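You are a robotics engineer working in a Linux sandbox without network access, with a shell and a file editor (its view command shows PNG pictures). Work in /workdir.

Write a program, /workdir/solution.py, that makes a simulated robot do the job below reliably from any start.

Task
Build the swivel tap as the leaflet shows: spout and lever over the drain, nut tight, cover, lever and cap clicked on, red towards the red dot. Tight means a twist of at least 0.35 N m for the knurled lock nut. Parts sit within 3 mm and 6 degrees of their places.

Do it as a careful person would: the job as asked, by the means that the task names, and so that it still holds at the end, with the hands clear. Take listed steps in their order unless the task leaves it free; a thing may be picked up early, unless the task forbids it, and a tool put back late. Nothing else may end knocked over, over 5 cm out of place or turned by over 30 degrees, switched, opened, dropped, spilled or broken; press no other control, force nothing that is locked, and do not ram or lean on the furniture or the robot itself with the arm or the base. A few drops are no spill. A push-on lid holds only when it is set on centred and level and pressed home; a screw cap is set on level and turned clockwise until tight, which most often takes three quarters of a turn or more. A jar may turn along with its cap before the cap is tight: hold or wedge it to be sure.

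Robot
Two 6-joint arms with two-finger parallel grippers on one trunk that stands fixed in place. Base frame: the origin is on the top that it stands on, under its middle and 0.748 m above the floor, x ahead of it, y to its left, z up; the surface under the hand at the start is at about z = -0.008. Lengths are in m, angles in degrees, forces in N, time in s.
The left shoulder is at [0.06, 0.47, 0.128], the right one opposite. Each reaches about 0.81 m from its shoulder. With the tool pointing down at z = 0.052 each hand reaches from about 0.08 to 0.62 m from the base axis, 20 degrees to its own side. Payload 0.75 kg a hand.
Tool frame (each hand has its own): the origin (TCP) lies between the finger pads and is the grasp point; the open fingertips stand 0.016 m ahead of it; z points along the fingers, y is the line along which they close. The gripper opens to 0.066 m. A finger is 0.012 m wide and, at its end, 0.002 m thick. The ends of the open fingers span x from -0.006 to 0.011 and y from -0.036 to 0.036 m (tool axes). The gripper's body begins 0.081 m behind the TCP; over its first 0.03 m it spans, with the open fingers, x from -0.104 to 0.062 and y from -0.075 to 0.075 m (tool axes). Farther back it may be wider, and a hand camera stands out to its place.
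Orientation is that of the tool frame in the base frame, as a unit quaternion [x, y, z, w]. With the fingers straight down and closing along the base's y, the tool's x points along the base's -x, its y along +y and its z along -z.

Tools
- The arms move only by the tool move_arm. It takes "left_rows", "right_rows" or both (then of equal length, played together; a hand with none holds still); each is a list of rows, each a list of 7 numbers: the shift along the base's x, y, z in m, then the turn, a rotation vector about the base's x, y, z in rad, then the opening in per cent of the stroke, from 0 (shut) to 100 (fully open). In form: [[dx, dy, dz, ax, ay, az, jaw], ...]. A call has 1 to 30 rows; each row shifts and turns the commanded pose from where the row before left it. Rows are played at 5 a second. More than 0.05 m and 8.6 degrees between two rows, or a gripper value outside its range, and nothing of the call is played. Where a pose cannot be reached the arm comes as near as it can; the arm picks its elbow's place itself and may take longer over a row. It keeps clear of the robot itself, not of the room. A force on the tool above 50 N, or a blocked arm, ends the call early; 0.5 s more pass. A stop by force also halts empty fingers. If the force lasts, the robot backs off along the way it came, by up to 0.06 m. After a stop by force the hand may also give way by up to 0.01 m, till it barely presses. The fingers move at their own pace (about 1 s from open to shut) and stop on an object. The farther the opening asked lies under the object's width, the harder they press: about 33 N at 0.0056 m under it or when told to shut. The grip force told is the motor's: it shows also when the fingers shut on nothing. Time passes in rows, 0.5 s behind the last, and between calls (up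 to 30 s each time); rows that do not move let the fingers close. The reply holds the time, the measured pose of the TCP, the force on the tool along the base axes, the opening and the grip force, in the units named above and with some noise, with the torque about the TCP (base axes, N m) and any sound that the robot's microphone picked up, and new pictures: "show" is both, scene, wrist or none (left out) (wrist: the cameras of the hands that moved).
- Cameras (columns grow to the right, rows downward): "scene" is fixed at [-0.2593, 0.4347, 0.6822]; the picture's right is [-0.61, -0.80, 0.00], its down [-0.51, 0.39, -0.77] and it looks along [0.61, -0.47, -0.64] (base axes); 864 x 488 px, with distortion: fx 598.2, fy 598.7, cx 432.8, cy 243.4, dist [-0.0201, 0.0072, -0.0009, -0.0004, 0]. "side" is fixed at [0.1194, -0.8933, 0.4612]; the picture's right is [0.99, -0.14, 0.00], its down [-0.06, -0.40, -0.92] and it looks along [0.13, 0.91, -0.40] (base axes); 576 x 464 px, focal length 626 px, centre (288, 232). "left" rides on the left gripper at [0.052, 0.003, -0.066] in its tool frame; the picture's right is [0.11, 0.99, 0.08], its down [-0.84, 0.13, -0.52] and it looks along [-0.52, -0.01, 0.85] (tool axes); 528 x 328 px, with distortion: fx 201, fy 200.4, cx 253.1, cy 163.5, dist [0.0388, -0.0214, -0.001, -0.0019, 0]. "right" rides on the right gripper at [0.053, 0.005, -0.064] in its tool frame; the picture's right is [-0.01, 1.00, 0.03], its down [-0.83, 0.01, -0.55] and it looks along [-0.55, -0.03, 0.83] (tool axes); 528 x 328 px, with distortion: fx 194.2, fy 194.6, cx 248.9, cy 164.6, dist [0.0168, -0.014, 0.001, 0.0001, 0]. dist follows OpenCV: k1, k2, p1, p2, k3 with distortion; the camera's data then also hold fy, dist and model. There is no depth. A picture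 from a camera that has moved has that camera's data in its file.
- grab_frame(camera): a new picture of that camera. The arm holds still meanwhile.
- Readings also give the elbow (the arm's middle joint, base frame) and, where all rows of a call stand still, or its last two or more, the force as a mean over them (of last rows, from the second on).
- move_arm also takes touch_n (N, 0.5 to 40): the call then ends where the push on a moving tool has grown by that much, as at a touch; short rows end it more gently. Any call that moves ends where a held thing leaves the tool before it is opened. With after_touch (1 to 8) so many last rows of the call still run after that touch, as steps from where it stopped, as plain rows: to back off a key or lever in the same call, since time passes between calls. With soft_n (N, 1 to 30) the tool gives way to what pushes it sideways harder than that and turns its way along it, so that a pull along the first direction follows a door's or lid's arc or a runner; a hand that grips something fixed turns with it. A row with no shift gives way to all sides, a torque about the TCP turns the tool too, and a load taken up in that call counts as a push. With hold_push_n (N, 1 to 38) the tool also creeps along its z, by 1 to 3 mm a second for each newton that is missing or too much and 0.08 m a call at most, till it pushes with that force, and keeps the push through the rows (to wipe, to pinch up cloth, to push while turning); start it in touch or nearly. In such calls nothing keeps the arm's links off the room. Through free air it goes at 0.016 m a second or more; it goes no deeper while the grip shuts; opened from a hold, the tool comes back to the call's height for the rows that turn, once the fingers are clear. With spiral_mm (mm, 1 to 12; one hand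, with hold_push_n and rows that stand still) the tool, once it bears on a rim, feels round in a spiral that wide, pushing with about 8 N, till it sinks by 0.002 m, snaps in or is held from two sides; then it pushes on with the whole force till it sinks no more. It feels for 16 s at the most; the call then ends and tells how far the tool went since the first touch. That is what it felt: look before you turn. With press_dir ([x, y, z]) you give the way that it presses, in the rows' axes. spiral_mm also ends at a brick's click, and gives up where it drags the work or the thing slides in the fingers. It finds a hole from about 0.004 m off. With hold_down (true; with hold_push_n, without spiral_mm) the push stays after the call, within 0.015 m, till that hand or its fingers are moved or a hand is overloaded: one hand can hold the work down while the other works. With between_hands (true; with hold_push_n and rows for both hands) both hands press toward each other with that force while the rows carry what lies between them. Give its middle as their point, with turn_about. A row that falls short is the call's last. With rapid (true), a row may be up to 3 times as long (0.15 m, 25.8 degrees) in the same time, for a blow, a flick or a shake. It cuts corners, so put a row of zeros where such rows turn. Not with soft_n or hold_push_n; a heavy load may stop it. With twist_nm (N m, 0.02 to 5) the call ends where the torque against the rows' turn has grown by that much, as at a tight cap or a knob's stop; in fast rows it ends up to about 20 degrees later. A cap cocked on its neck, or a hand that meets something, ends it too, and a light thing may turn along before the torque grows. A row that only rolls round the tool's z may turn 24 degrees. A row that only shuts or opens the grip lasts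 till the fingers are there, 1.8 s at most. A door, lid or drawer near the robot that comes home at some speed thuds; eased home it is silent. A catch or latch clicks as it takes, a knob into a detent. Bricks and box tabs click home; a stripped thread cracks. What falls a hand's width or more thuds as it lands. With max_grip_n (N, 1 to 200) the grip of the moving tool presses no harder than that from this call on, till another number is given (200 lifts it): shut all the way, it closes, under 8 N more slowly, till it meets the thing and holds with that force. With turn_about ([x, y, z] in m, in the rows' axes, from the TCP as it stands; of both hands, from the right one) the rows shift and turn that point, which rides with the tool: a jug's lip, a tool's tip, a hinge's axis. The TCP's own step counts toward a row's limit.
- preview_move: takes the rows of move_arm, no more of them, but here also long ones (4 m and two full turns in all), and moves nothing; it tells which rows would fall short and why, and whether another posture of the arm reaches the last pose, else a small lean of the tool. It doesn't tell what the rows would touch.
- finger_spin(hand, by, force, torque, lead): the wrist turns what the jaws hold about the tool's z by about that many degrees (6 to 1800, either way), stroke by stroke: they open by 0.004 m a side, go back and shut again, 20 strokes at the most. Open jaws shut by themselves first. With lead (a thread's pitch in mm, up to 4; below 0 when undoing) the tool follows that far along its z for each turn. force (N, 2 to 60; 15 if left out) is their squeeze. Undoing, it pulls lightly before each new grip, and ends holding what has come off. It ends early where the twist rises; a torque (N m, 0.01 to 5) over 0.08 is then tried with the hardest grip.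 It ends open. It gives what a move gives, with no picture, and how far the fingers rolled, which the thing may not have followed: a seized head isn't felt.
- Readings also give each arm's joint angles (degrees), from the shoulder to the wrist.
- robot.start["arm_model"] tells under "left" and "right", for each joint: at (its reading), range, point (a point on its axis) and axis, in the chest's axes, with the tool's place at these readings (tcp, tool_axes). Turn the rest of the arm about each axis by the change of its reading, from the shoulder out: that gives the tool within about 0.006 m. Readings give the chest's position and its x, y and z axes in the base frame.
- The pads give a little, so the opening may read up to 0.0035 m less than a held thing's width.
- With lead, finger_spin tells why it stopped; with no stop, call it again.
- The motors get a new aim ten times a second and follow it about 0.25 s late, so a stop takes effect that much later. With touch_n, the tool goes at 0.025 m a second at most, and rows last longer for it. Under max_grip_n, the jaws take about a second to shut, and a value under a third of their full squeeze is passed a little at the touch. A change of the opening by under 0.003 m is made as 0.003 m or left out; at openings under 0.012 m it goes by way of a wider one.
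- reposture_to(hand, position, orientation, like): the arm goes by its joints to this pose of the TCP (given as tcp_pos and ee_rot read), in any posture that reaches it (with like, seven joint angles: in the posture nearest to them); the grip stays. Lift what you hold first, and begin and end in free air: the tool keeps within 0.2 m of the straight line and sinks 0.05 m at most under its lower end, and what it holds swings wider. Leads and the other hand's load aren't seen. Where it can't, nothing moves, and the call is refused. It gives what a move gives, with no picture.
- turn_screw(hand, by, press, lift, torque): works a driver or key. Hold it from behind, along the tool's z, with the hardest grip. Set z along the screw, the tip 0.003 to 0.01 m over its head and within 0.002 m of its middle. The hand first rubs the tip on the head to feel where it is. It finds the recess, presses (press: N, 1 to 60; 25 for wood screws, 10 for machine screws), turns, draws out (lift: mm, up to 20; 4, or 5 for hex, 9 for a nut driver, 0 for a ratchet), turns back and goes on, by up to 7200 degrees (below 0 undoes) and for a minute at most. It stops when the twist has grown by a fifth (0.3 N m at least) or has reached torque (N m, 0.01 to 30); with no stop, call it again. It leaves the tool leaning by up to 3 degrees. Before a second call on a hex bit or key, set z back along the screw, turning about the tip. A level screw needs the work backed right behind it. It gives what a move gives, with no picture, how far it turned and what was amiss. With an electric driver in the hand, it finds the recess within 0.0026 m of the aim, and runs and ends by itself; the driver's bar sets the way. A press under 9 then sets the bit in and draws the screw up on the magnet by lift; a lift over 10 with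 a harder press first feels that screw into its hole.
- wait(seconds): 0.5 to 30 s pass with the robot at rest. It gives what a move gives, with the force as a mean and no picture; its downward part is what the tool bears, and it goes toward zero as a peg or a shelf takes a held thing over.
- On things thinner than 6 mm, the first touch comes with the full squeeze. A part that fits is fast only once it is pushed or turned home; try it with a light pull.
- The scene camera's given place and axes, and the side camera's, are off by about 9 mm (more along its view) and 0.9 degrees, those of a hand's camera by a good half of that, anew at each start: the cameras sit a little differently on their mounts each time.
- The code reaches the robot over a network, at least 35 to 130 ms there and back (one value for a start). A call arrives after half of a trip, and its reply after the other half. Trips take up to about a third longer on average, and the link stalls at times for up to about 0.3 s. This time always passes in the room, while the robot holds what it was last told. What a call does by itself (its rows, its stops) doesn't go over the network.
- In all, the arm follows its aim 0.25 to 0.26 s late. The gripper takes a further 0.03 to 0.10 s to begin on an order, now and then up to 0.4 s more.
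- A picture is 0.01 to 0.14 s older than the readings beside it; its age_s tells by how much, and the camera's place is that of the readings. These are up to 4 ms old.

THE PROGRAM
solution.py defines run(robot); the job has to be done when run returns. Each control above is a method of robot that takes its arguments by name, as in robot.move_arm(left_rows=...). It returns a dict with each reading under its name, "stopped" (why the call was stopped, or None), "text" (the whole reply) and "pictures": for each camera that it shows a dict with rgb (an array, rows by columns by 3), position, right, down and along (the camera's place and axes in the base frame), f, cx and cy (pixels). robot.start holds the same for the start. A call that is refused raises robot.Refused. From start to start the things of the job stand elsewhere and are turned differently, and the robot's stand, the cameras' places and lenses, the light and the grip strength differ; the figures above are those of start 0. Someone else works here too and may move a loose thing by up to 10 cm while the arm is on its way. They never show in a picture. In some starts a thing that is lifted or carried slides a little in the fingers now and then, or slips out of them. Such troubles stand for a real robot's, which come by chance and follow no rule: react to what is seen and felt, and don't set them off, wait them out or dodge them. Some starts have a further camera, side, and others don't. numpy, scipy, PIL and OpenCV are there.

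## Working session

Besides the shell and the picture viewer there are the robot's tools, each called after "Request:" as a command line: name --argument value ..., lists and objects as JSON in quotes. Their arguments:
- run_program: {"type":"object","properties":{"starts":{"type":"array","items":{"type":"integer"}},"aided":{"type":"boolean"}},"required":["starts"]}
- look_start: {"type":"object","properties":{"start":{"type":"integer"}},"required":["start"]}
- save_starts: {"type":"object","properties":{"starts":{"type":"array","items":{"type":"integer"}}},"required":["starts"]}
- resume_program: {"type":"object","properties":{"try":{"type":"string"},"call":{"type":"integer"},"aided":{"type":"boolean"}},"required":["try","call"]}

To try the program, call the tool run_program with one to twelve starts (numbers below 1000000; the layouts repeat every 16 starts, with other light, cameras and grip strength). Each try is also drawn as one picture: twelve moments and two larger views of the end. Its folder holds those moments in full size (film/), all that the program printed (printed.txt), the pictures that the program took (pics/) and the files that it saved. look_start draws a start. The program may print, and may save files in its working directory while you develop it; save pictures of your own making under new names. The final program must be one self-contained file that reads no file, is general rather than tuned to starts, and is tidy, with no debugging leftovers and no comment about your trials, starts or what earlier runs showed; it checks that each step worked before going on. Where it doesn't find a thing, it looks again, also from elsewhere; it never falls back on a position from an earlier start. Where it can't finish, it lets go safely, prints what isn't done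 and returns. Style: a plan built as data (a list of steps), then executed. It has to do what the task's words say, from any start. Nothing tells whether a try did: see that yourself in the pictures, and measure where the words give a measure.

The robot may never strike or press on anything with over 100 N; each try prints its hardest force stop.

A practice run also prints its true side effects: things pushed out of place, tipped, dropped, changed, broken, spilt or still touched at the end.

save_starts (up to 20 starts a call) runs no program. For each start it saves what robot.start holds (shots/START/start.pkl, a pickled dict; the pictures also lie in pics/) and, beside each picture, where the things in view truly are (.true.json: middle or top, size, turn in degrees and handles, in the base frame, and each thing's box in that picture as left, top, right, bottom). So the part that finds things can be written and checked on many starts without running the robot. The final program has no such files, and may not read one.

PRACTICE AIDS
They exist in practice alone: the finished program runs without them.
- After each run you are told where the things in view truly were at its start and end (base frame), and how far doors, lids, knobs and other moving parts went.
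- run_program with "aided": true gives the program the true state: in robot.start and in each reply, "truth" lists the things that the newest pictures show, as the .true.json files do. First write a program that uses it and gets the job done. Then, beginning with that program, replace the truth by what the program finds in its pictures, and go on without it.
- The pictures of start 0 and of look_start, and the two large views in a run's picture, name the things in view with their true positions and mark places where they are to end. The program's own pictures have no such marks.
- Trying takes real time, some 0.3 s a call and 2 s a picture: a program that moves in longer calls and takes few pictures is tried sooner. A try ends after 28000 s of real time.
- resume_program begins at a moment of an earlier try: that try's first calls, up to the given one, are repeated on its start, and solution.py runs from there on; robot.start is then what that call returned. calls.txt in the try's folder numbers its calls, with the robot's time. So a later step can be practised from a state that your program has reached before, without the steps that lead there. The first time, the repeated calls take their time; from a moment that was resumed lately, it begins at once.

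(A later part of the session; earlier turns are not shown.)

```bash
cd /workdir && ls . src dev && wc -l src/*.py dev/*.py && cat build.sh && cat src/10_geometry.py src/20_shapes.py
```

```text
.:
__pycache__
build.sh
dev
mont.py
pics
runs
shots
solution.py
src
start0
state.sh

dev:
aid.py
aid2.py
cal5.pkl
core.py
dbg.py
e1.py
e10.py
e11.py
e2.py
e3.py
e4.py
e5.py
e6.py
e7.py
e8.py
e9.py
ef.py
last0.py
off.py
r471.py
t1.py
t10.py
t11.py
t12.py
t13.py
t14.py
t15.py
t16.py
t17.py
t18.py
t19.py
t2.py
t20.py
t21.py
t22.py
t23.py
t24.py
t25.py
t26.py
t27.py
t28.py
t3.py
t4.py
t5.py
t6.py
t7.py
t8.py
t9.py
xlib.py

src:
10_geometry.py
20_shapes.py
30_vision.py
40_arm.py
50_calib.py
55_table.py
60_cell.py
70_grasps.py
80_handling.py
90_plan.py
   113 src/10_geometry.py
   270 src/20_shapes.py
   228 src/30_vision.py
   213 src/40_arm.py
    65 src/50_calib.py
    37 src/55_table.py
   132 src/60_cell.py
   103 src/70_grasps.py
   368 src/80_handling.py
    53 src/90_plan.py
    32 dev/aid.py
    38 dev/aid2.py
  1639 dev/core.py
    57 dev/dbg.py
    23 dev/e1.py
    10 dev/e10.py
    38 dev/e11.py
    28 dev/e2.py
    27 dev/e3.py
    27 dev/e4.py
    13 dev/e5.py
    21 dev/e6.py
    49 dev/e7.py
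    23 dev/e8.py
    27 dev/e9.py
    58 dev/ef.py
     1 dev/last0.py
    47 dev/off.py
     8 dev/r471.py
    12 dev/t1.py
    18 dev/t10.py
     7 dev/t11.py
    13 dev/t12.py
    55 dev/t13.py
    13 dev/t14.py
    15 dev/t15.py
    33 dev/t16.py
     8 dev/t17.py
    17 dev/t18.py
    16 dev/t19.py
    11 dev/t2.py
    32 dev/t20.py
    33 dev/t21.py
    10 dev/t22.py
     3 dev/t23.py
    19 dev/t24.py
    10 dev/t25.py
    21 dev/t26.py
    15 dev/t27.py
    12 dev/t28.py
    57 dev/t3.py
    33 dev/t4.py
    12 dev/t5.py
     7 dev/t6.py
    45 dev/t7.py
     7 dev/t8.py
    15 dev/t9.py
    66 dev/xlib.py
  4363 total
#!/bin/sh
# usage: build.sh [dev files appended]
cd /workdir; cat src/*.py dev/dbg.py > dev/core.py; cat src/*.py "$@" > solution.py; python3 -m py_compile solution.py
"""Builds the swivel tap of the leaflet.

The plate and the parts are known by their edges and are measured by fitting those edges to
the pictures. The plate serves as the target on which the arms' joint readings and camera
mounts are calibrated. Poses are 4 x 4 matrices in the base frame; lengths are in metres,
except those of shapes, which are nominal millimetres, scaled by the measured size of the kit.
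"""
import itertools
from contextlib import suppress
from dataclasses import dataclass, replace

import cv2
import numpy as np
from scipy.ndimage import binary_opening, distance_transform_edt, map_coordinates
from scipy.optimize import least_squares
from scipy.spatial.transform import Rotation

MM = 0.001
DEG = np.pi / 180
UP = np.array([0.0, 0.0, 1.0])


class Trouble(Exception):
    """A step did not go as it should."""


# ---------------------------------------------------------------- geometry

def turn(vector):
    return Rotation.from_rotvec(np.array(vector, float)).as_matrix()


def turn_of(matrix):
    return Rotation.from_matrix(matrix[:3, :3]).as_rotvec()


def about_y(angle):
    c, s = np.cos(angle), np.sin(angle)
    return np.array([[c, 0, s], [0, 1, 0], [-s, 0, c]])


def about_z(angle):
    c, s = np.cos(angle), np.sin(angle)
    return np.array([[c, -s, 0], [s, c, 0], [0, 0, 1]])


def frame(position=(0, 0, 0), axes=np.eye(3)):
    pose = np.eye(4)
    pose[:3, :3] = axes
    pose[:3, 3] = position
    return pose


def inverse(pose):
    return frame(-pose[:3, :3].T @ pose[:3, 3], pose[:3, :3].T)


def to_world(pose, points):
    return np.asarray(points) @ pose[:3, :3].T + pose[:3, 3]


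def to_local(pose, points):
    return (np.asarray(points) - pose[:3, 3]) @ pose[:3, :3]


def raised(pose, height):
    return frame(UP * height) @ pose


def step_pose(step):
    """The pose of a six-vector: shift, then rotation vector."""
    return frame(step[:3], turn(step[3:]))


def pose_step(pose):
    return np.r_[pose[:3, 3], turn_of(pose)]


def gap(pose, goal):
    """Shift and rotation vector, in base axes, that lead from pose to goal."""
    return np.r_[goal[:3, 3] - pose[:3, 3], turn_of(goal[:3, :3] @ pose[:3, :3].T)]


def between(pose, goal, share):
    step = gap(pose, goal) * share
    return frame(pose[:3, 3] + step[:3], turn(step[3:]) @ pose[:3, :3])


def heading(pose):
    return np.arctan2(pose[1, 0], pose[0, 0])


def lean(pose):
    return np.arccos(np.clip(pose[2, 2], -1, 1))


def wrap(angle):
    return (angle + np.pi) % (2 * np.pi) - np.pi


def length(vectors):
    return np.linalg.norm(vectors, axis=-1)


def spread(shift_mm, turn_deg):
    """A six-vector from millimetres and degrees, each one number or three."""
    return np.r_[np.ones(3) * shift_mm * MM, np.ones(3) * turn_deg * DEG]


def lattice(*axes):
    return np.stack(np.meshgrid(*axes, indexing="ij"), -1).reshape(-1, len(axes))


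# ---------------------------------------------------------------- shapes

def arc(radius, z, x=0.0, y=0.0, span=(0, 360), pitch=2.5):
    """Points and tangents along a level circle."""
    count = max(int((span[1] - span[0]) * DEG * radius / pitch), 4)
    angle = (span[0] + (span[1] - span[0]) * (np.arange(count) + 0.5) / count) * DEG
    c, s = np.cos(angle), np.sin(angle)
    return np.stack([x + radius * c, y + radius * s, z + 0 * c, -s, c, 0 * c], 1)


def line(start, end, pitch=2.5):
    """Points and tangents along a straight edge."""
    way = np.subtract(end, start, dtype=float)
    count = max(int(length(way) / pitch), 2)
    points = start + way * ((np.arange(count) + 0.5) / count)[:, None]
    return np.hstack([points, np.tile(way / length(way), (count, 1))])


def mirrored(*edges):
    edges = np.vstack(edges)
    return np.vstack([edges, edges * [1, -1, 1, 1, -1, 1]])


def slab_span(start, way, low, high):
    """Where rays enter and leave the space between two bounds."""
    way = np.where(np.abs(way) < 1e-9, 1e-9, way)
    first, second = (low - start) / way, (high - start) / way
    return np.minimum(first, second), np.maximum(first, second)


@dataclass
class Tube:
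    """An upright cylinder, hollow if it has a bore."""
    radius: float
    low: float
    high: float
    bore: float = 0.0
    outlined: bool = True

    def outline(self, eye):
        distance = length(eye[:2])
        if not self.outlined or distance < 1.3 * self.radius:
            return []
        sides = np.arctan2(eye[1], eye[0]) + np.array([-1, 1]) * np.arccos(self.radius / distance)
        feet = self.radius * np.stack([np.cos(sides), np.sin(sides)], 1)
        return [line((*foot, self.low + 1), (*foot, self.high - 1)) for foot in feet]

    def hides(self, points, eye, margin):
        way = eye - points
        a = (way[:, :2] ** 2).sum(1) + 1e-9
        b = (way[:, :2] * points[:, :2]).sum(1)

        def crossing(radius):
            root = np.sqrt(np.maximum(b * b - a * ((points[:, :2] ** 2).sum(1) - radius ** 2), 0))
            return (-b - root) / a, (-b + root) / a

        enter, leave = crossing(self.radius + margin)
        first, last = slab_span(points[:, 2], way[:, 2], self.low - margin, self.high + margin)
        enter, leave = np.maximum(enter, first).clip(0, 1), np.minimum(leave, last).clip(0, 1)
        hidden = leave > enter
        if self.bore > max(margin, 0):
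            first, last = crossing(self.bore - margin)
            hidden &= (enter < first) | (leave > last)
        return hidden

    def skin(self):
        return np.vstack([arc(self.radius, z, pitch=12)[:, :3] for z in (self.low, self.high)])

    def distance(self, points):
        out = length(points[..., :2]) - self.radius
        over = np.maximum(points[..., 2] - self.high, self.low - points[..., 2])
        return np.hypot(out.clip(0), over.clip(0)) + np.maximum(out, over).clip(None, 0)


class Dome(Tube):
    """A tube whose outside is rounded off all the way from low to high."""

    def outline(self, eye):
        bend = self.high - self.low
        rim = arc(self.radius - bend, self.low, pitch=1.5)
        outward = rim[:, :2] / (self.radius - bend)
        out, over = outward @ eye[:2] - self.radius + bend, eye[2] - self.low
        slope = np.arctan2(over, out) - np.arccos((bend / np.hypot(over, out)).clip(0, 1))
        rim[:, :3] += bend * np.c_[outward * np.cos(slope)[:, None], np.sin(slope)]
        return [rim[slope > 0]]

    def hides(self, points, eye, margin):
        return super().hides(points, eye, margin - 0.3 * (self.high - self.low) * (margin < 0))


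@dataclass
class Block:
    """A box between two corners."""
    low: tuple
    high: tuple

    def outline(self, eye):
        return []

    def hides(self, points, eye, margin):
        low, high = np.subtract(self.low, margin), np.add(self.high, margin)
        first, last = slab_span(points, eye - points, low, high)
        return last.min(1).clip(0, 1) > first.max(1).clip(0, 1)

    def skin(self):
        return lattice(*[np.linspace(a, b, int((b - a) / 16) + 2)
                         for a, b in zip(self.low, self.high)])

    def distance(self, points):
        out = np.maximum(points - self.high, self.low - points)
        return length(out.clip(0)) + out.max(-1).clip(None, 0)


@dataclass
class Grip:
    """How a part is held: across this width, the fingertips this far above its underside."""
    width: float
    tips: float


@dataclass(eq=False)
class Shape:
    """A part stands on its origin; its arm, handle or lug points along -x. Keyed: not round."""
    name: str
    edges: list
    solids: list
    grip: Grip = None
    keyed: bool = False

    @property
    def height(self):
        return max(solid.skin()[:, 2].max() for solid in self.solids)

    def skin(self):
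        return np.vstack([solid.skin() for solid in self.solids])


@dataclass(eq=False)
class Thing:
    """A shape at a pose; unit is the true length of its nominal millimetre."""
    shape: Shape
    pose: np.ndarray
    unit: float

    @property
    def position(self):
        return self.pose[:3, 3]

    def at(self, pose):
        return replace(self, pose=pose)

    def world(self, points):
        return to_world(self.pose, np.asarray(points) * self.unit)

    def local(self, points):
        return to_local(self.pose, points) / self.unit

    def hides(self, points, eye, margin):
        points, eye = self.local(points), self.local(eye)
        hidden = np.zeros(len(points), bool)
        for solid in self.shape.solids:
            hidden |= solid.hides(points, eye, margin)
        return hidden

    def distance(self, points):
        points = self.local(points)
        return np.min([solid.distance(points) for solid in self.shape.solids], 0) * self.unit

    def edges(self, eye, others=()):
        """Points and tangents of the edges that can be seen from eye."""
        outlines = [edge for solid in self.shape.solids for edge in solid.outline(self.local(eye))]
        edges = np.vstack(self.shape.edges + outlines)
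        points = self.world(edges[:, :3])
        hidden = self.hides(points, eye, -0.3)
        for other in others:
            hidden |= other.hides(points, eye, 1.0) & (other.distance(points) > 1.5 * MM)
            hidden |= other.hides(points, eye, -0.3)
        return points[~hidden], edges[~hidden, 3:] @ self.pose[:3, :3].T


PLATE_THICKNESS = 10.0
DOT = np.array([-20.0, 48.0, 0.2])
DRAIN = np.array([-118.0, 0.0, 2.0])

PLATE = Shape(
    "plate",
    [mirrored(line((-155, 69.5, 0), (44, 69.5, 0), 5), arc(8.8, DOT[2], *DOT[:2])),
     line((-159.6, -64, 0), (-159.6, 64, 0), 5), line((49, -64, 0), (49, 64, 0), 5),
     arc(14.7, DRAIN[2], DRAIN[0], pitch=3), arc(21.9, 0.5, DRAIN[0], pitch=4),
     arc(26.9, 35.8, pitch=4), arc(15.5, 102.5, span=(-160, 160))],
    [Block((-159.6, -69.5, -PLATE_THICKNESS), (49, 69.5, 0)), Tube(33, 0, 4, outlined=False),
     Tube(26.9, 0, 35.8, outlined=False), Tube(20.45, 36, 88), Tube(18, 88, 102.5, 15.5, False)])
RING = Shape(
    "slide ring", [arc(27, 7.7), arc(21, 7.7), arc(27, 0.5), arc(21, 0.5)], [Tube(27, 0, 7.7, 21)],
    Grip(54, 1.5))
SPOUT = Shape(
    "spout",
    [arc(26.8, 40), arc(21, 40), mirrored(line((-30, 14.2, 35.8), (-125, 14.2, 35.8), 4)),
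     line((-133.3, -8, 35.8), (-133.3, 8, 35.8))],
    [Tube(27, 0, 40, 21, False), Block((-133.5, -14.4, 16), (-23, 14.4, 35.8)),
     Block((-130, -11, 0), (-108, 11, 16))],
    Grip(54, 14), keyed=True)
CARTRIDGE = Shape(
    "cartridge",
    [arc(14.1, 0), arc(15.1, 12.4), arc(15.1, 34.2), arc(10.7, 45.8),
     line((-4, -4, 60), (-4, 4, 60), 1), line((4, -4, 60), (4, 4, 60), 1),
     line((-18.5, -3, 28.5), (-18.5, 3, 28.5), 1),
     mirrored(line((-4, 4, 60), (4, 4, 60), 1), line((-15.5, 3, 28.5), (-18.5, 3, 28.5), 1),
              line((-4, 4, 47), (-4, 4, 59), 1.5), line((4, 4, 47), (4, 4, 59), 1.5),
              line((-18.5, 3, 22), (-18.5, 3, 28), 1.5))],
    [Tube(15.1, 3, 34.2), Tube(10.7, 34.2, 45.8), Block((-4, -4, 45.8), (4, 4, 60)),
     Block((-18.5, -3, 21), (-15, 3, 28.5)), Tube(14.1, 0, 3, outlined=False)],
    Grip(21, 35.5), keyed=True)
NUT = Shape(
    "lock nut", [arc(22.6, 15), arc(10.75, 15, pitch=1.5), arc(22.6, 0)], [Tube(22.6, 0, 15, 10.75)],
    Grip(46, 2))
COVER = Shape(
    "cover", [arc(26.5, 0), arc(11, 25, pitch=1.2)],
    [Tube(26.5, 0, 18.2, 24), Dome(26.5, 18.2, 24.4, 11)], Grip(54, 4))
LEVER = Shape(
    "lever",
    [arc(22.9, 22, span=(-140, 140)), arc(25, 19.6, span=(-140, 140), pitch=4), arc(25, 0),
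     arc(3.9, 26.3, pitch=1.5), mirrored(line((-25, 11.3, 21.8), (-81, 11.3, 21), 3)),
     line((-87.2, -7, 21), (-87.2, 7, 21))],
    [Tube(25, 0, 19.6), Tube(22.9, 19.6, 22, outlined=False), Tube(3, 22, 28, outlined=False),
     Block((-87.2, -11.9, 15), (-22, 11.9, 21))],
    Grip(50, 4), keyed=True)
CAP = Shape(
    "cap",
    [arc(9.45, 8.2, pitch=1.5), arc(9.5, 0, pitch=1.5), line((-7.5, 0, 9.4), (7.5, 0, 9.4), 0.8)],
    [Tube(9.5, 0, 8.2), Tube(6, 8.2, 9.5, outlined=False)], Grip(19, 2), keyed=True)


def hand_skin(width):
    """Points on the fingers, the camera, the gripper's body and the wrist, in the tool frame."""
    finger = np.vstack([lattice(np.linspace(0.356 * z - 7, 12.4 - 0.19 * z, 3),
                                [0, min(9.5 - 0.467 * z, 35)], [z])
                        for z in (16, 8, 0, -10, -25, -40, -60)]) + [0, width / 2 / MM, 0]
    blocks = [Block((35, -22, -80), (75, 22, -58)), Block((-104, -75, -96), (62, 75, -81))]
    wrist = [arc(45, z, pitch=30)[:, :3] for z in (-130, -170, -210, -240)]
    return np.vstack([finger, finger * [1, -1, 1], *[b.skin() for b in blocks], *wrist]) * MM


def finger_blocks(width):
    """Both fingers as solids in the tool frame."""
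    y = width / 2 / MM
    spans = [(z, sorted([side * y, side * (y + 9.5 - 0.467 * z)]))
             for z in (6, -6, -20, -36, -54) for side in (-1, 1)]
    return Shape("fingers", [], [Block((0.356 * z - 7, low, z), (12.4 - 0.19 * z, high, 0.87 * z + 11))
                                 for z, (low, high) in spans])


def finger_shape(width):
    """The straight outlines of both fingers in the tool frame, at an opening of width metres."""
    y = width / 2 / MM
    edges = [line((9.54, y + 0.53, 14), (17.0, y + 18.73, -25), 1.5)]
    if width > 25 * MM:
        edges += [line((8, y - 0.2, 15), (0, y - 0.2, 15), 1.3),
                  line((-1, y - 0.2, 15), (-18.8, y + 4.66, -35), 1.8)]
    return Shape("fingers", [mirrored(*edges)], [])


def finger_outlines(width):
    """Polygons in the tool frame that cover the fingers as their own camera sees them."""
    corners = np.array([(-23.5, 6, -48), (-1, -0.2, 15), (9.2, -0.2, 15), (19.5, 25.5, -39),
                        (21, 70, -38), (-10, 70, -60)]) * MM + [0, width / 2, 0]
    outline = np.vstack([np.linspace(a, b, 12) for a, b in zip(corners, corners[1:])])
    return outline, outline * [1, -1, 1]
```

```bash
cd /workdir && cat src/30_vision.py src/55_table.py
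```

```text
# ---------------------------------------------------------------- pictures

class View:
    """A picture with its lens, the camera's pose and a mask of the pixels free of fingers."""

    def __init__(self, picture):
        self.rgb = np.asarray(picture["rgb"])[..., :3].astype(np.float32)
        self.focal = np.array([picture["f"], picture.get("fy", picture["f"])])
        self.centre = np.array([picture["cx"], picture["cy"]])
        self.distortion = np.array(picture.get("dist", np.zeros(5)), float)
        axes = np.array([picture["right"], picture["down"], picture["along"]]).T
        self.pose = frame(picture["position"], turn(turn_of(axes)))
        self.mask = np.zeros(self.rgb.shape[:2], np.uint8)
        self.mask[3:-3, 3:-3] = 1
        self.arm = self.joints = self.width = None

    @property
    def eye(self):
        return self.pose[:3, 3]

    def project(self, points):
        """Pixels of base-frame points; what lies far out of view lands far off the picture."""
        local = to_local(self.pose, points)
        depth = np.maximum(local[..., 2], 0.1 * length(local) + 1e-9)
        x, y = local[..., 0] / depth, local[..., 1] / depth
        k1, k2, p1, p2, k3 = self.distortion
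        square = np.minimum(x * x + y * y, 3.0)
        gain = 1 + square * (k1 + square * (k2 + square * k3))
        bent = np.stack([x * gain + 2 * p1 * x * y + p2 * (square + 2 * x * x),
                         y * gain + p1 * (square + 2 * y * y) + 2 * p2 * x * y], -1)
        return bent * self.focal + self.centre

    def shows(self, pixels):
        rows, columns = self.mask.shape
        index = np.round(pixels).astype(int)
        return self.mask[index[..., 1].clip(0, rows - 1), index[..., 0].clip(0, columns - 1)] > 0

    def sample(self, pixels, image=None, method=cv2.INTER_LINEAR):
        """Values of the picture, or of an image of its size, at a table of pixels."""
        image = self.rgb if image is None else image
        return cv2.remap(image, pixels.astype(np.float32), None, method,
                         borderMode=cv2.BORDER_REPLICATE)

    def colours(self, points):
        return self.sample(self.project(points)[None])[0]

    def mask_fingers(self, tool):
        for outline in finger_outlines(self.width):
            polygon = np.round(self.project(to_world(tool, outline))).astype(np.int32)
            cv2.fillPoly(self.mask, [polygon], 0)
            cv2.polylines(self.mask, [polygon], True, 0, 5)

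    def outline(self, thing, others=()):
        """Points, pixels and picture normals of the edges of thing that should show here."""
        points, tangents = thing.edges(self.eye, others)
        pixels = self.project(points)
        along = self.project(points + tangents * 0.1 * MM) - pixels
        normals = along[:, ::-1] * [1, -1] / (length(along)[:, None] + 1e-12)
        shown = self.shows(pixels)
        return points[shown], pixels[shown], normals[shown]

    def nearest_edges(self, pixels, normals, reach):
        """Offset along each normal to the likeliest colour edge, and that edge's contrast."""
        offsets = np.arange(-reach - 1.5, reach + 1.6, 0.5)
        across = pixels[:, None] + normals[:, None] * offsets[:, None]
        along = (normals[:, ::-1] * [-1, 1])[:, None]
        profile = sum(self.sample(across + side * along, method=cv2.INTER_CUBIC)
                      for side in (-1, 0, 1)) / 3
        slope = length(profile[:, 4:] + profile[:, 3:-1] - profile[:, 1:-3] - profile[:, :-4]) / 3
        before, here, after, offsets = slope[:, :-2], slope[:, 1:-1], slope[:, 2:], offsets[3:-3]
        merit = here * (here >= before) * (here >= after) * np.exp(-(offsets / reach) ** 2)
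        best = np.arange(len(pixels)), merit.argmax(1)
        bend = np.minimum(before[best] - 2 * here[best] + after[best], -1e-6)
        fine = (0.25 * (before[best] - after[best]) / bend).clip(-0.5, 0.5)
        return offsets[best[1]] + fine, here[best] * (merit[best] > 0)


@dataclass
class Fit:
    """A thing fitted to pictures. The covariance is that of a step in the pivot's frame."""
    thing: Thing
    covariance: np.ndarray
    matched: int
    shown: int

    @property
    def share(self):
        return self.matched / max(self.shown, 1)


def fit_edges(views, thing, freedom, reaches=(4, 2.5, 1.5), others=(), pivot=None):
    """Moves thing until its edges lie on those of the pictures.

    freedom is the expected size of the step, axis by axis, in the frame of the pivot.
    """
    pivot = thing.pose if pivot is None else pivot
    relative = inverse(pivot) @ thing.pose
    prior = np.diag(np.maximum(freedom, 1e-7) ** -2.0)
    step, information, matched, shown = np.zeros(6), prior, 0, 0
    for reach in reaches:
        slopes, misses, shown = [np.zeros((0, 6))], [np.zeros(0)], 0
        for view in views:
            points, pixels, normals = view.outline(thing, others)
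            if not len(points):
                continue
            shown += len(points)
            offsets, contrast = view.nearest_edges(pixels, normals, reach)
            moved = view.project(points[:, None] + 1e-5 * pivot[:3, :3].T) - pixels[:, None]
            pull = (moved * normals[:, None]).sum(2) / 1e-5
            lever = to_local(pivot, points) - step[:3]
            slopes.append(np.hstack([pull, np.cross(lever, pull)])[contrast > 4])
            misses.append(offsets[contrast > 4])
        slopes, misses = np.vstack(slopes), np.concatenate(misses)
        change = np.zeros(6)
        for softness in reach * np.array([1, 0.6, 0.4, 0.25, 0.25]):
            weights = 1 / (softness ** 2 + (misses - slopes @ change) ** 2)
            information = slopes.T * weights @ slopes + prior
            change = np.linalg.solve(information, slopes.T * weights @ misses - prior @ step)
        step = step + change
        thing = thing.at(pivot @ step_pose(step) @ relative)
        matched = int((np.abs(misses - slopes @ change) < 0.7).sum())
    return Fit(thing, np.linalg.inv(information), matched, shown)


def edge_field(rgb, blur=1.0):
    """For each pixel the direction of its edge, as a doubled angle, weighted by its clearness."""
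    smooth = cv2.GaussianBlur(rgb, (0, 0), 0.8)
    gx, gy = cv2.Sobel(smooth, -1, 1, 0) / 8, cv2.Sobel(smooth, -1, 0, 1) / 8
    xx, yy, xy = (gx * gx).sum(2), (gy * gy).sum(2), (gx * gy).sum(2)
    field = np.dstack([xx - yy, 2 * xy]) / (xx + yy + 40)[..., None]
    return cv2.GaussianBlur(field, (0, 0), blur)


def doubled(normals):
    x, y = normals[..., 0], normals[..., 1]
    return np.stack([x * x - y * y, 2 * x * y], -1)


def fit_mount(views, mount):
    """The camera's pose in the tool frame, from where the fingers show in its pictures."""
    fingers = Thing(finger_shape(views[0].width), inverse(mount), MM)
    copies = []
    for view in views:
        copy = View.__new__(View)
        vars(copy).update(vars(view), pose=np.eye(4), mask=np.pad(view.mask[3:-3, 3:-3] | 1, 3))
        copies.append(copy)
    first = copies[0]
    light = cv2.GaussianBlur(np.mean([np.log(v.rgb.max(2) + 20) for v in views], 0), (0, 0), 1.5)
    edges = fingers.shape.edges[0][::3]
    points = fingers.world(edges[:, :3])
    pixels = first.project(points)
    along = first.project(fingers.world(edges[:, :3] + 0.1 * edges[:, 3:])) - pixels
    normals = along[:, ::-1] * [1, -1] / length(along)[:, None]
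    middles = np.outer(np.sign(edges[:, 1]), [0, views[0].width / 2 / MM + 6, 0]) + [4, 0, -10]
    normals *= np.sign(((pixels - first.project(fingers.world(middles))) * normals).sum(1))[:, None]
    shifts = lattice(*[np.arange(-21, 21.1, 1.5) * MM] * 3)
    pixels = first.project(points + shifts[:, None])
    contrast = (first.sample(pixels + 3 * normals, light)
                - first.sample(pixels - 3 * normals, light))
    best = (np.tanh(2 * contrast) * first.shows(pixels)).sum(1).argmax()
    return fit_edges(copies, fingers.at(frame(shifts[best]) @ fingers.pose), spread(5, 0.5),
                     (6, 4, 2.5, 1.5), pivot=np.eye(4))


class Chart:
    """A level grid on which pictures are laid out as seen from above."""

    def __init__(self, low, high, pitch):
        self.low, self.pitch = np.array(low, float), pitch
        axes = [np.arange(a, b, pitch) for a, b in zip(low, high)]
        self.places = np.stack(np.meshgrid(*axes), -1)

    def points(self, height):
        return np.dstack([self.places, np.full(self.places.shape[:2], height)])

    def lay_out(self, view, height):
        pixels = view.project(self.points(height))
        return view.sample(pixels), view.shows(pixels)

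    def peaks(self, score, count, apart):
        """The best cells of score, as (value, place), no two of them near each other."""
        score, found = score.copy(), []
        for _ in range(count):
            cell = np.unravel_index(score.argmax(), score.shape)
            found.append((score[cell], self.places[cell]))
            score[length(self.places - self.places[cell]) < apart] = -np.inf
        return found


def spot_strength(image, radius):
    """How far a disc of that radius stands out from its ground on every side."""
    inner = cv2.GaussianBlur(image, (0, 0), radius / 2.5)
    size = int(1.9 * radius)
    ring = cv2.circle(np.zeros((2 * size + 1,) * 2, np.uint8), (size, size), size, 1)
    return inner - cv2.dilate(inner, ring) * 0.5 - cv2.filter2D(inner, -1, ring / ring.sum()) * 0.5


def find_plate(view, unit=MM):
    """Looks for the two dots and the drain; gives the plate's fit and the red dot's side."""
    chart = Chart((0.0, -0.4), (0.65, 0.45), 2 * MM)
    rgb, shown = chart.lay_out(view, 0.0)
    red, green, blue = np.log(rgb + 10).transpose(2, 0, 1)
    reds = chart.peaks(spot_strength(red - green, 4.5) * shown, 5, 20 * MM)
    blues = chart.peaks(spot_strength(blue - red, 4.5) * shown, 5, 20 * MM)
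    drains = chart.peaks(spot_strength(-green, 8) * shown, 12, 30 * MM)
    best = None
    for (_, one), (_, other), (_, drain) in itertools.product(reds, blues, drains):
        ahead, across = (one + other) / 2 - drain, one - other
        if not (0.07 < length(ahead) < 0.13 and 0.075 < length(across) < 0.125
                and abs(ahead @ across) < 0.2 * length(ahead) * length(across)):
            continue
        side = np.sign(ahead[0] * across[1] - ahead[1] * across[0])
        axes = about_z(np.arctan2(ahead[1], ahead[0]))
        plate = Thing(PLATE, frame(np.r_[drain, 0] - axes @ DRAIN * unit, axes), unit)
        marks = np.array([DOT * [1, side, 1], DOT * [1, -side, 1], DRAIN])
        seen = view.project(np.c_[[one, other, drain], np.zeros(3)])

        def misses(step):
            pixels = view.project(plate.at(plate.pose @ step_pose(step)).world(marks))
            return np.r_[(pixels - seen).ravel(), step / spread(50, (3, 3, 10))]

        plate = plate.at(plate.pose @ step_pose(least_squares(misses, np.zeros(6)).x))
        fit = fit_edges([view], plate, spread(20, 4), (7, 5, 4, 2.5, 1.5))
        if fit.share > 0.6 and fit.matched > 120 and (not best or fit.matched > best[0].matched):
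            best = fit, side
    return best


# ---------------------------------------------------------------- free space

POLE = Shape("pole", [], [Tube(58, 0, 85), Tube(30, 85, 500)])
ARM_FOOT = Shape("arm foot", [], [Block((-110, -105, -10), (105, 105, 15)), Tube(75, 0, 130)])


def table_pixels(view):
    """The pixels that have the hue and the brightness of the table top."""
    red, _, blue = np.log(cv2.GaussianBlur(view.rgb, (0, 0), 1.5) + 5).transpose(2, 0, 1)
    bluish = blue - red > np.percentile((blue - red)[view.mask > 0], 90) - 0.2
    return np.float32(bluish & (blue > np.median(blue[bluish & (view.mask > 0)]) - 0.5))


class Table:
    """The table's level, where it is bare and where large things stand that are not parts."""

    def __init__(self, views, level, known):
        self.level = level
        self.chart = chart = Chart((-0.1, -0.75), (0.8, 0.75), 10 * MM)
        votes = voters = 0
        for view in views:
            pixels = view.project(chart.points(level))
            votes = votes + view.shows(pixels) * view.sample(pixels, table_pixels(view))
            voters = voters + view.shows(pixels)
        bare = votes > 0.35 * voters
        for thing, height in itertools.product(known, (5 * MM, 25 * MM)):
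            bare |= thing.distance(chart.points(level + height)) < 30 * MM
        self.spots = chart.points(level)[distance_transform_edt(bare) * chart.pitch > 45 * MM]
        taken = binary_opening(~bare & (chart.places[..., 0] > 0.2), np.ones((4, 4)))
        self.room = (distance_transform_edt(~taken) - distance_transform_edt(taken)).T * chart.pitch

    def distance(self, points):
        """How far points are, seen from above, from the large things."""
        cells = np.moveaxis((points[..., :2] - self.chart.low) / self.chart.pitch, -1, 0)
        return map_coordinates(self.room, cells, order=1, mode="nearest")
```

```bash
cd /workdir && cat src/40_arm.py src/50_calib.py src/60_cell.py
```

```text
# ---------------------------------------------------------------- arms

UPPER_ARM, ELBOW_SET = np.hypot(0.3, 0.06), np.arctan2(0.06, 0.3)
FOREARM, HAND = 0.3, 0.1998
JOINT_LOW = np.array([-170, -95, 30, -100, 12, -171]) * DEG
JOINT_HIGH = np.array([170, 67, 165, 100, 123, 171]) * DEG
FRICTION = np.array([0.33, 0.6, 0.38, 0.18, 0.1, 0.36]) * DEG  # how far a joint trails its aim
STICKING = np.array([0.24, 0.55, 0.22, 0.08, 0.03, 0.26]) * DEG  # the same for a small nudge
STIFFNESS = np.array([43.0, 265.0, 227.0, 78.0, 37.0, 10.0])  # N m a radian
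STROKE = 0.066


class Blocked(Trouble):
    """A move ended early."""


def sag(joints):
    """How far gravity draws the joints from their aim."""
    upper, fore = np.sin(joints[1] + ELBOW_SET), np.sin(joints[1] + joints[2])
    return np.array([0, 1.1 * upper + 0.56 * fore, 0.5 * fore, 0, 0, 0]) * DEG


class Arm:
    """One arm. Joints are as its motors read them; tool poses are corrected by the calibration."""

    def __init__(self, robot, name):
        self.robot, self.name = robot, name
        start = robot.start
        self.shoulder = np.add(start["arm_model"][name]["point"][1], start["chest position"])
        self.offsets, self.shift = np.zeros(6), np.zeros(3)
        self.lead = np.zeros(6)  # how far the aim is ahead of each joint, within its friction
        self.jaw = 100.0
        self.load = None  # what it holds, with its pose in the tool frame
        self.snapped = False
        self.take_in(start)
        self.told_mount = inverse(self.chain(self.joints)) @ View(start["pictures"][name]).pose
        self.mount = self.told_mount

    def chain(self, joints):
        waist = about_z(joints[0])
        upper = waist @ about_y(joints[1] + ELBOW_SET)
        fore = waist @ about_y(joints[1] + joints[2])
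        hand = fore @ about_z(joints[3]) @ about_y(joints[4]) @ about_z(joints[5])
        reach = upper[:, 2] * UPPER_ARM + fore[:, 2] * FOREARM + hand[:, 2] * HAND
        return frame(self.shoulder + reach, hand)

    def unchain(self, pose):
        wrist = pose[:3, 3] - pose[:3, 2] * HAND - self.shoulder
        cosine = (wrist @ wrist - UPPER_ARM ** 2 - FOREARM ** 2) / (2 * UPPER_ARM * FOREARM)
        bend = np.arccos(np.clip(cosine, -1, 1))
        waist = np.arctan2(wrist[1], wrist[0])
        upper = (np.arctan2(length(wrist[:2]), wrist[2])
                 - np.arctan2(FOREARM * np.sin(bend), UPPER_ARM + FOREARM * np.cos(bend)))
        hand = (about_z(waist) @ about_y(upper + bend)).T @ pose[:3, :3]
        return np.array([waist, upper - ELBOW_SET, bend + ELBOW_SET,
                         np.arctan2(hand[1, 2], hand[0, 2]), np.arccos(np.clip(hand[2, 2], -1, 1)),
                         np.arctan2(hand[2, 1], -hand[2, 0])])

    def tool_at(self, joints):
        return frame(self.shift) @ self.chain(joints + self.offsets)

    def joints_for(self, tool):
        joints = self.unchain(frame(-self.shift) @ tool) - self.offsets
        return np.r_[joints[:5], wrap(joints[5])]

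    def room(self, tool):
        """How far the joints stay from their limits at that pose; below zero it is out of reach."""
        joints = self.joints_for(tool)
        return min((joints - JOINT_LOW).min(), (JOINT_HIGH - joints).min())

    def bearing(self, place):
        """Level axes whose x points from the shoulder toward place."""
        return about_z(np.arctan2(place[1] - self.shoulder[1], place[0] - self.shoulder[0]))

    def within_reach(self, tool):
        """That pose, with the fingers leaning outward as far as it takes to reach it."""
        lean_out = turn(-DEG * self.bearing(tool[:3, 3])[:, 1])
        for _ in range(25):
            if self.joints_for(tool)[2] < JOINT_LOW[2]:
                tool = frame(tool[:3, 3], lean_out @ tool[:3, :3])
        return tool

    @property
    def tool(self):
        return self.tool_at(self.joints)

    @property
    def held(self):
        return self.load.at(self.tool @ self.load.pose)

    @property
    def fingers(self):
        return Thing(finger_blocks(self.width), self.tool, MM)

    def skin(self):
        """Points on the hand and on what it holds, in the tool frame."""
        loads = [self.load.world(self.load.shape.skin())] if self.load else []
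        return np.vstack([hand_skin(self.width), *loads])

    def jacobian(self, point):
        """The motion of a pose that rides with the tool, for a turn of each joint."""
        here = self.tool @ point
        return np.stack([gap(here, self.tool_at(self.joints + nudge) @ point) / 1e-5
                         for nudge in 1e-5 * np.eye(6)], 1)

    def take_in(self, reply):
        def reading(key):
            return np.array(reply[f"{self.name}_{key}"], float)

        axes = Rotation.from_quat(reading("ee_rot")).as_matrix()
        self.joints = self.unchain(frame(reading("tcp_pos"), axes))
        self.width, self.squeeze = float(reading("width")), float(reading("finger_force"))
        self.force, self.torque = reading("wrist_force"), reading("wrist_torque")
        self.snapped |= "snap" in reply["text"].partition("heard:")[2].partition("\n")[0]
        return reply

    def view_of(self, picture):
        view = View(picture)
        view.arm, view.width = self, self.width
        view.joints = self.joints = self.unchain(view.pose @ inverse(self.told_mount))
        self.correct(view)
        return view

    def correct(self, view):
        """Gives a view of this hand the pose and mask that the present calibration implies."""
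        tool = self.tool_at(view.joints)
        view.pose = tool @ self.mount
        view.mask[3:-3, 3:-3] = 1
        view.mask_fingers(tool)

    def look(self):
        return self.view_of(self.robot.grab_frame(camera=self.name)["pictures"][self.name])

    def send(self, steps, **options):
        """Plays six-vector steps as rows."""
        rows = [[*map(float, step), float(self.jaw)] for step in steps]
        for first in range(0, len(rows), 30):
            chunk = {f"{self.name}_rows": rows[first:first + 30]}
            reply = self.take_in(self.robot.move_arm(**chunk, **options))
            if reply["stopped"]:
                self.lead = np.zeros(6)
                raise Blocked(reply["stopped"])
            if "robot's body" in reply["text"]:
                raise Blocked(f"the {self.name} arm would meet the robot itself")

    def aim_through(self, aims, **options):
        """Leads the motors' aim through these joint values, from where it is now."""
        poses = [self.chain(aim - sag(aim)) for aim in [self.joints + self.lead, *aims]]
        self.send([gap(a, b) for a, b in zip(poses, poses[1:])], **options)
        self.lead = aims[-1] - self.joints

    def follow(self, path, **options):
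        """Follows joint values with the aim leading by the friction, then lets the joints rest."""
        aims, lead, last = [], self.lead.clip(-FRICTION, FRICTION), self.joints
        for joints in path:
            lead = np.where(np.abs(joints - last) > 1e-5, np.sign(joints - last) * FRICTION, lead)
            aims.append(joints + lead)
            last = joints
        self.aim_through(aims + [aims[-1]] * 2 + [last], **options)
        self.lead = (0.3 * self.lead).clip(-FRICTION, FRICTION)

    def straight(self, start, goal, pace):
        """Joint values along a straight line of the tool, pace metres apart."""
        step = gap(start, goal)
        count = int(max(length(step[:3]) / pace, length(step[3:]) / (5 * DEG))) + 1
        poses = [between(start, goal, (row + 1) / count) for row in range(count)]
        if min(map(self.room, poses)) < min(self.room(start), 0) - 3 * DEG:
            raise Trouble(f"the {self.name} arm cannot reach {np.round(goal[:3, 3], 3)}")
        return [self.joints_for(pose) for pose in poses]

    def sweep(self, start, goal, pace):
        """Joint values along a straight line of the joints."""
        way = length(self.tool_at(goal)[:3, 3] - self.tool_at(start)[:3, 3])
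        change = np.abs(goal - start)
        swing = change[[0, 3, 5]].sum() + abs((goal - start)[[1, 2, 4]].sum())
        count = int(max(way / pace, swing / (6 * DEG), change[:3].max() / (3.5 * DEG))) + 1
        return list(np.linspace(start, goal, count + 1)[1:])

    def move(self, goal, pace=15 * MM, **options):
        self.follow(self.straight(self.tool, goal, pace), **options)

    def rise(self, height):
        self.move(self.within_reach(raised(self.tool, height)), 10 * MM)

    def settle(self, goal, tolerance, point=np.eye(4), tries=8):
        """Nudges the joints until a pose that rides with the tool is at goal."""
        wanted = self.joints_for(goal @ inverse(point))
        for _ in range(tries):
            rest = gap(self.tool @ point, goal) / tolerance
            propped = rest[2] < -1 and self.force[2] > 9
            if np.abs(rest).max() < 1 or propped:
                break
            miss = wanted - self.joints
            self.aim_through([wanted + STICKING * np.tanh(miss / (0.08 * DEG))] * 2 + [wanted])
            self.lead = (0.5 * self.lead).clip(-FRICTION, FRICTION)

    def guide(self, poses, point, forces):
        """Leads a pose that rides with the tool through poses while it presses with forces."""
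        path = np.array([self.joints_for(pose @ inverse(point)) for pose in poses])
        course = np.diff(path, axis=0, prepend=[self.joints])
        strain = forces @ self.jacobian(point)[:3] / STIFFNESS
        self.aim_through(list(path + FRICTION * np.tanh(course / (0.05 * DEG)) + strain))

    def ease(self):
        """Takes the push off."""
        self.aim_through(np.linspace(self.joints + self.lead, self.joints, 5)[1:])
        self.lead = self.lead.clip(-FRICTION, FRICTION)

    def set_jaw(self, width, **options):
        self.jaw = float(np.clip(100 * width / STROKE, 0, 100))
        self.send(np.zeros((2, 6)), **options)


# ---------------------------------------------------------------- calibration

OFFSET_SPREAD = np.array([1.5, 1.0, 1.5, 4.0, 4.0, 4.0]) * DEG


def whitener(covariance):
    return np.linalg.inv(np.linalg.cholesky(covariance))


def carried_over(covariance, pose):
    """The covariance of a step taken in the frame of pose, as one taken in the outer frame."""
    axes = pose[:3, :3]
    change = np.block([[axes, np.cross(pose[:3, 3], axes.T).T], [np.zeros((3, 3)), axes]])
    return change @ covariance @ change.T


class Calibration:
    """The plate's pose and size, joint offsets and camera mounts that explain all sightings."""

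    def __init__(self, arms, plate):
        self.arms, self.plate = arms, plate
        self.sightings = []
        self.mounts = {}

    def add_fingers(self, arm, views):
        fit = fit_mount(views, arm.told_mount)
        if fit.share > 0.5:
            arm.mount = inverse(fit.thing.pose)
            covariance = 4 * len(views) * fit.covariance + np.diag(spread(0.15, 0.1) ** 2)
        else:
            arm.mount, covariance = arm.told_mount, np.diag(spread(6, 0.6) ** 2)
        self.mounts[arm] = arm.mount, whitener(covariance)

    def add_plate(self, view, fit):
        seen = inverse(view.pose) @ fit.thing.pose
        play = carried_over(np.diag(spread(0.3, 0.1) ** 2), inverse(seen))
        self.sightings.append((view.arm, view.joints, seen[:3, 3] / fit.thing.unit, seen[:3, :3],
                               whitener(4 * fit.covariance + play)))

    def solve(self):
        def adopt(values):
            self.plate = Thing(PLATE, frame(values[:3], about_z(values[3])), values[4] * MM)
            for arm, own in zip(self.arms, values[5:].reshape(-1, 15)):
                arm.offsets, arm.shift = own[:6].copy(), own[6:9].copy()
                arm.mount = self.mounts[arm][0] @ step_pose(own[9:])

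        def misses(values):
            adopt(values)
            terms = [[(values[4] - 1) / 0.08, values[2] / 0.02]]
            for arm, own in zip(self.arms, values[5:].reshape(-1, 15)):
                terms += [own[:6] / OFFSET_SPREAD, own[6:9] / (3 * MM), self.mounts[arm][1] @ own[9:]]
            for arm, joints, place, axes, weight in self.sightings:
                seen = arm.tool_at(joints) @ arm.mount @ frame(place * self.plate.unit, axes)
                miss = weight @ pose_step(inverse(seen) @ self.plate.pose)
                terms.append(miss / (1 + miss @ miss / 25) ** 0.3)
            return np.concatenate(terms)

        start = [self.plate.position, [heading(self.plate.pose), self.plate.unit / MM]]
        for arm in self.arms:
            start += [arm.offsets, arm.shift, pose_step(inverse(self.mounts[arm][0]) @ arm.mount)]
        result = least_squares(misses, np.concatenate(start), x_scale=0.01, max_nfev=40)
        adopt(result.x)
        return result


# ---------------------------------------------------------------- the work place

DOWN = np.diag([-1.0, 1.0, -1.0])
SURVEY = [(0.30, 0.45, -90), (0.38, 0.30, 0), (0.26, 0.30, 0), (0.16, 0.30, -90),
          (0.13, 0.20, 0), (0.24, 0.18, -90)]  # x, y and heading of the left hand
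PLATE_VIEWS = [(0, 40, 0, 0.40), (0, 20, 25, 0.31), (-70, 20, 0, 0.28), (-140, 25, 0, 0.28),
               (0, 10, 0, 0.27), (140, 25, 0, 0.28), (70, 20, 0, 0.28), (0, 20, -25, 0.31)]


def hand_axes(arm, place, roll, outward=0.0, sideways=0.0):
    """Fingers down over place, rolled and leaning with respect to the line from the shoulder."""
    return arm.bearing(place) @ turn([sideways, -outward, 0]) @ about_z(roll) @ DOWN


def viewpoint(arm, target, axes, distance):
    """The tool pose with these axes whose camera sees target past the fingertips."""
    sight = np.array([-0.2, 0.0, 0.98]) * distance
    return frame(target - axes @ (arm.mount[:3, 3] + sight), axes)


class Cell:
    """The arms and what is known of the things around them."""

    def __init__(self, robot):
        self.robot = robot
        self.arms = [Arm(robot, "left"), Arm(robot, "right")]
        self.stand = [Thing(POLE, frame(), MM)]
        self.stand += [Thing(ARM_FOOT, frame(arm.shoulder * [1, 1, 0]), MM) for arm in self.arms]
        self.plate = self.table = None
        self.red_side = 1
        self.loose, self.built = [], []

    @property
    def things(self):
        return [self.plate, *self.built, *self.loose]

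    def clearance(self, points, but=()):
        """For each set of points, the gap to the nearest known thing."""
        gaps = [thing.distance(points) for thing in self.things + self.stand if thing not in but]
        return np.min(gaps, 0).min(-1)

    def travel(self, arm, goal):
        """Takes the hand to goal: up as far as needed, across and down."""
        start, skin, best = arm.tool, arm.skin(), None
        for height in np.arange(0.09, 0.33, 0.035):
            ends = [arm.within_reach(raised(pose, max(height - pose[2, 3], 0)))
                    for pose in (start, goal)]
            if best and min(map(arm.room, ends)) < -5 * DEG:
                continue
            first, last = map(arm.joints_for, ends)
            path = arm.sweep(first, last, 30 * MM)
            points = np.array([to_world(arm.tool_at(joints), skin) for joints in [first, *path]])
            gaps = np.minimum(self.clearance(points), points[..., 2].min(1) - self.table.level)
            over = np.maximum(self.table.distance(points), points[..., 2] - 0.22).min(1)
            lack = max(min(22 * MM, 0.8 * gaps[0], 0.8 * gaps[-1]) - gaps.min(), 8 * MM - gaps.min(),
                       min(0, over[0], over[-1]) - 15 * MM - over.min())
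            if not best or lack < best[0]:
                best = lack, ends, path
            if lack <= 0:
                break
        _, ends, path = best
        arm.follow(arm.straight(start, ends[0], 20 * MM) + path
                   + arm.straight(ends[1], goal, 20 * MM))

    def park(self, arm):
        goal = frame((0.27, np.sign(arm.shoulder[1]) * 0.46, 0.28), DOWN)
        if length(gap(arm.tool, goal)[:3]) < 30 * MM:
            return
        if self.table:
            self.travel(arm, goal)
        else:
            arm.follow(arm.sweep(arm.joints, arm.joints_for(goal), 30 * MM))

    def other(self, arm):
        return self.arms[arm is self.arms[0]]

    def nearer_arm(self, place):
        return min(self.arms, key=lambda arm: length(arm.shoulder - place))

    def on_axis(self, height):
        """The pose on the tap's axis that many nominal millimetres over the plate."""
        return raised(self.plate.pose, height * self.plate.unit)

    @property
    def top(self):
        """The height of the tap as built so far."""
        return max(thing.world(UP * thing.shape.height)[2] for thing in [self.plate, *self.built])

    def fixed_views(self):
        names = [name for name in ("scene", "side") if name in self.robot.start["pictures"]]
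        return [View(self.robot.grab_frame(camera=name)["pictures"][name]) for name in names]

    def survey(self):
        for arm in self.arms:
            self.park(arm)
        self.fixed = self.fixed_views()
        self.views = []
        self.calibration = calibration = Calibration(self.arms, None)
        for arm in self.arms:
            side, views = np.sign(arm.shoulder[1]), []
            for x, y, yaw in SURVEY:
                goal = frame((x, side * y, 0.26), about_z(side * yaw * DEG) @ DOWN)
                arm.follow(arm.sweep(arm.joints, arm.joints_for(goal), 30 * MM))
                views.append(arm.look())
            calibration.add_fingers(arm, views)
            for view in views:
                arm.correct(view)
            if calibration.plate is None:
                found = [f for f in map(find_plate, self.fixed + views) if f]
                calibration.plate = found[0][0].thing
            middle = calibration.plate.world([-50, 0, 0]) * [1, 1, 0]
            for roll, outward, sideways, distance in PLATE_VIEWS:
                for more in range(0, 40, 5):
                    axes = hand_axes(arm, middle, roll * DEG, (outward + more) * DEG, sideways * DEG)
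                    goal = viewpoint(arm, middle, axes, distance)
                    goal[2, 3] = max(goal[2, 3], 0.19)
                    if arm.room(goal) > 3 * DEG:
                        arm.follow(arm.sweep(arm.joints, arm.joints_for(goal), 30 * MM))
                        views.append(arm.look())
                        break
            self.park(arm)
            self.views += views
        for view in self.views:
            found = find_plate(view)
            if found:
                calibration.add_plate(view, found[0])
        self.result = calibration.solve()
        self.plate = calibration.plate
        for view in self.views:
            view.arm.correct(view)
```

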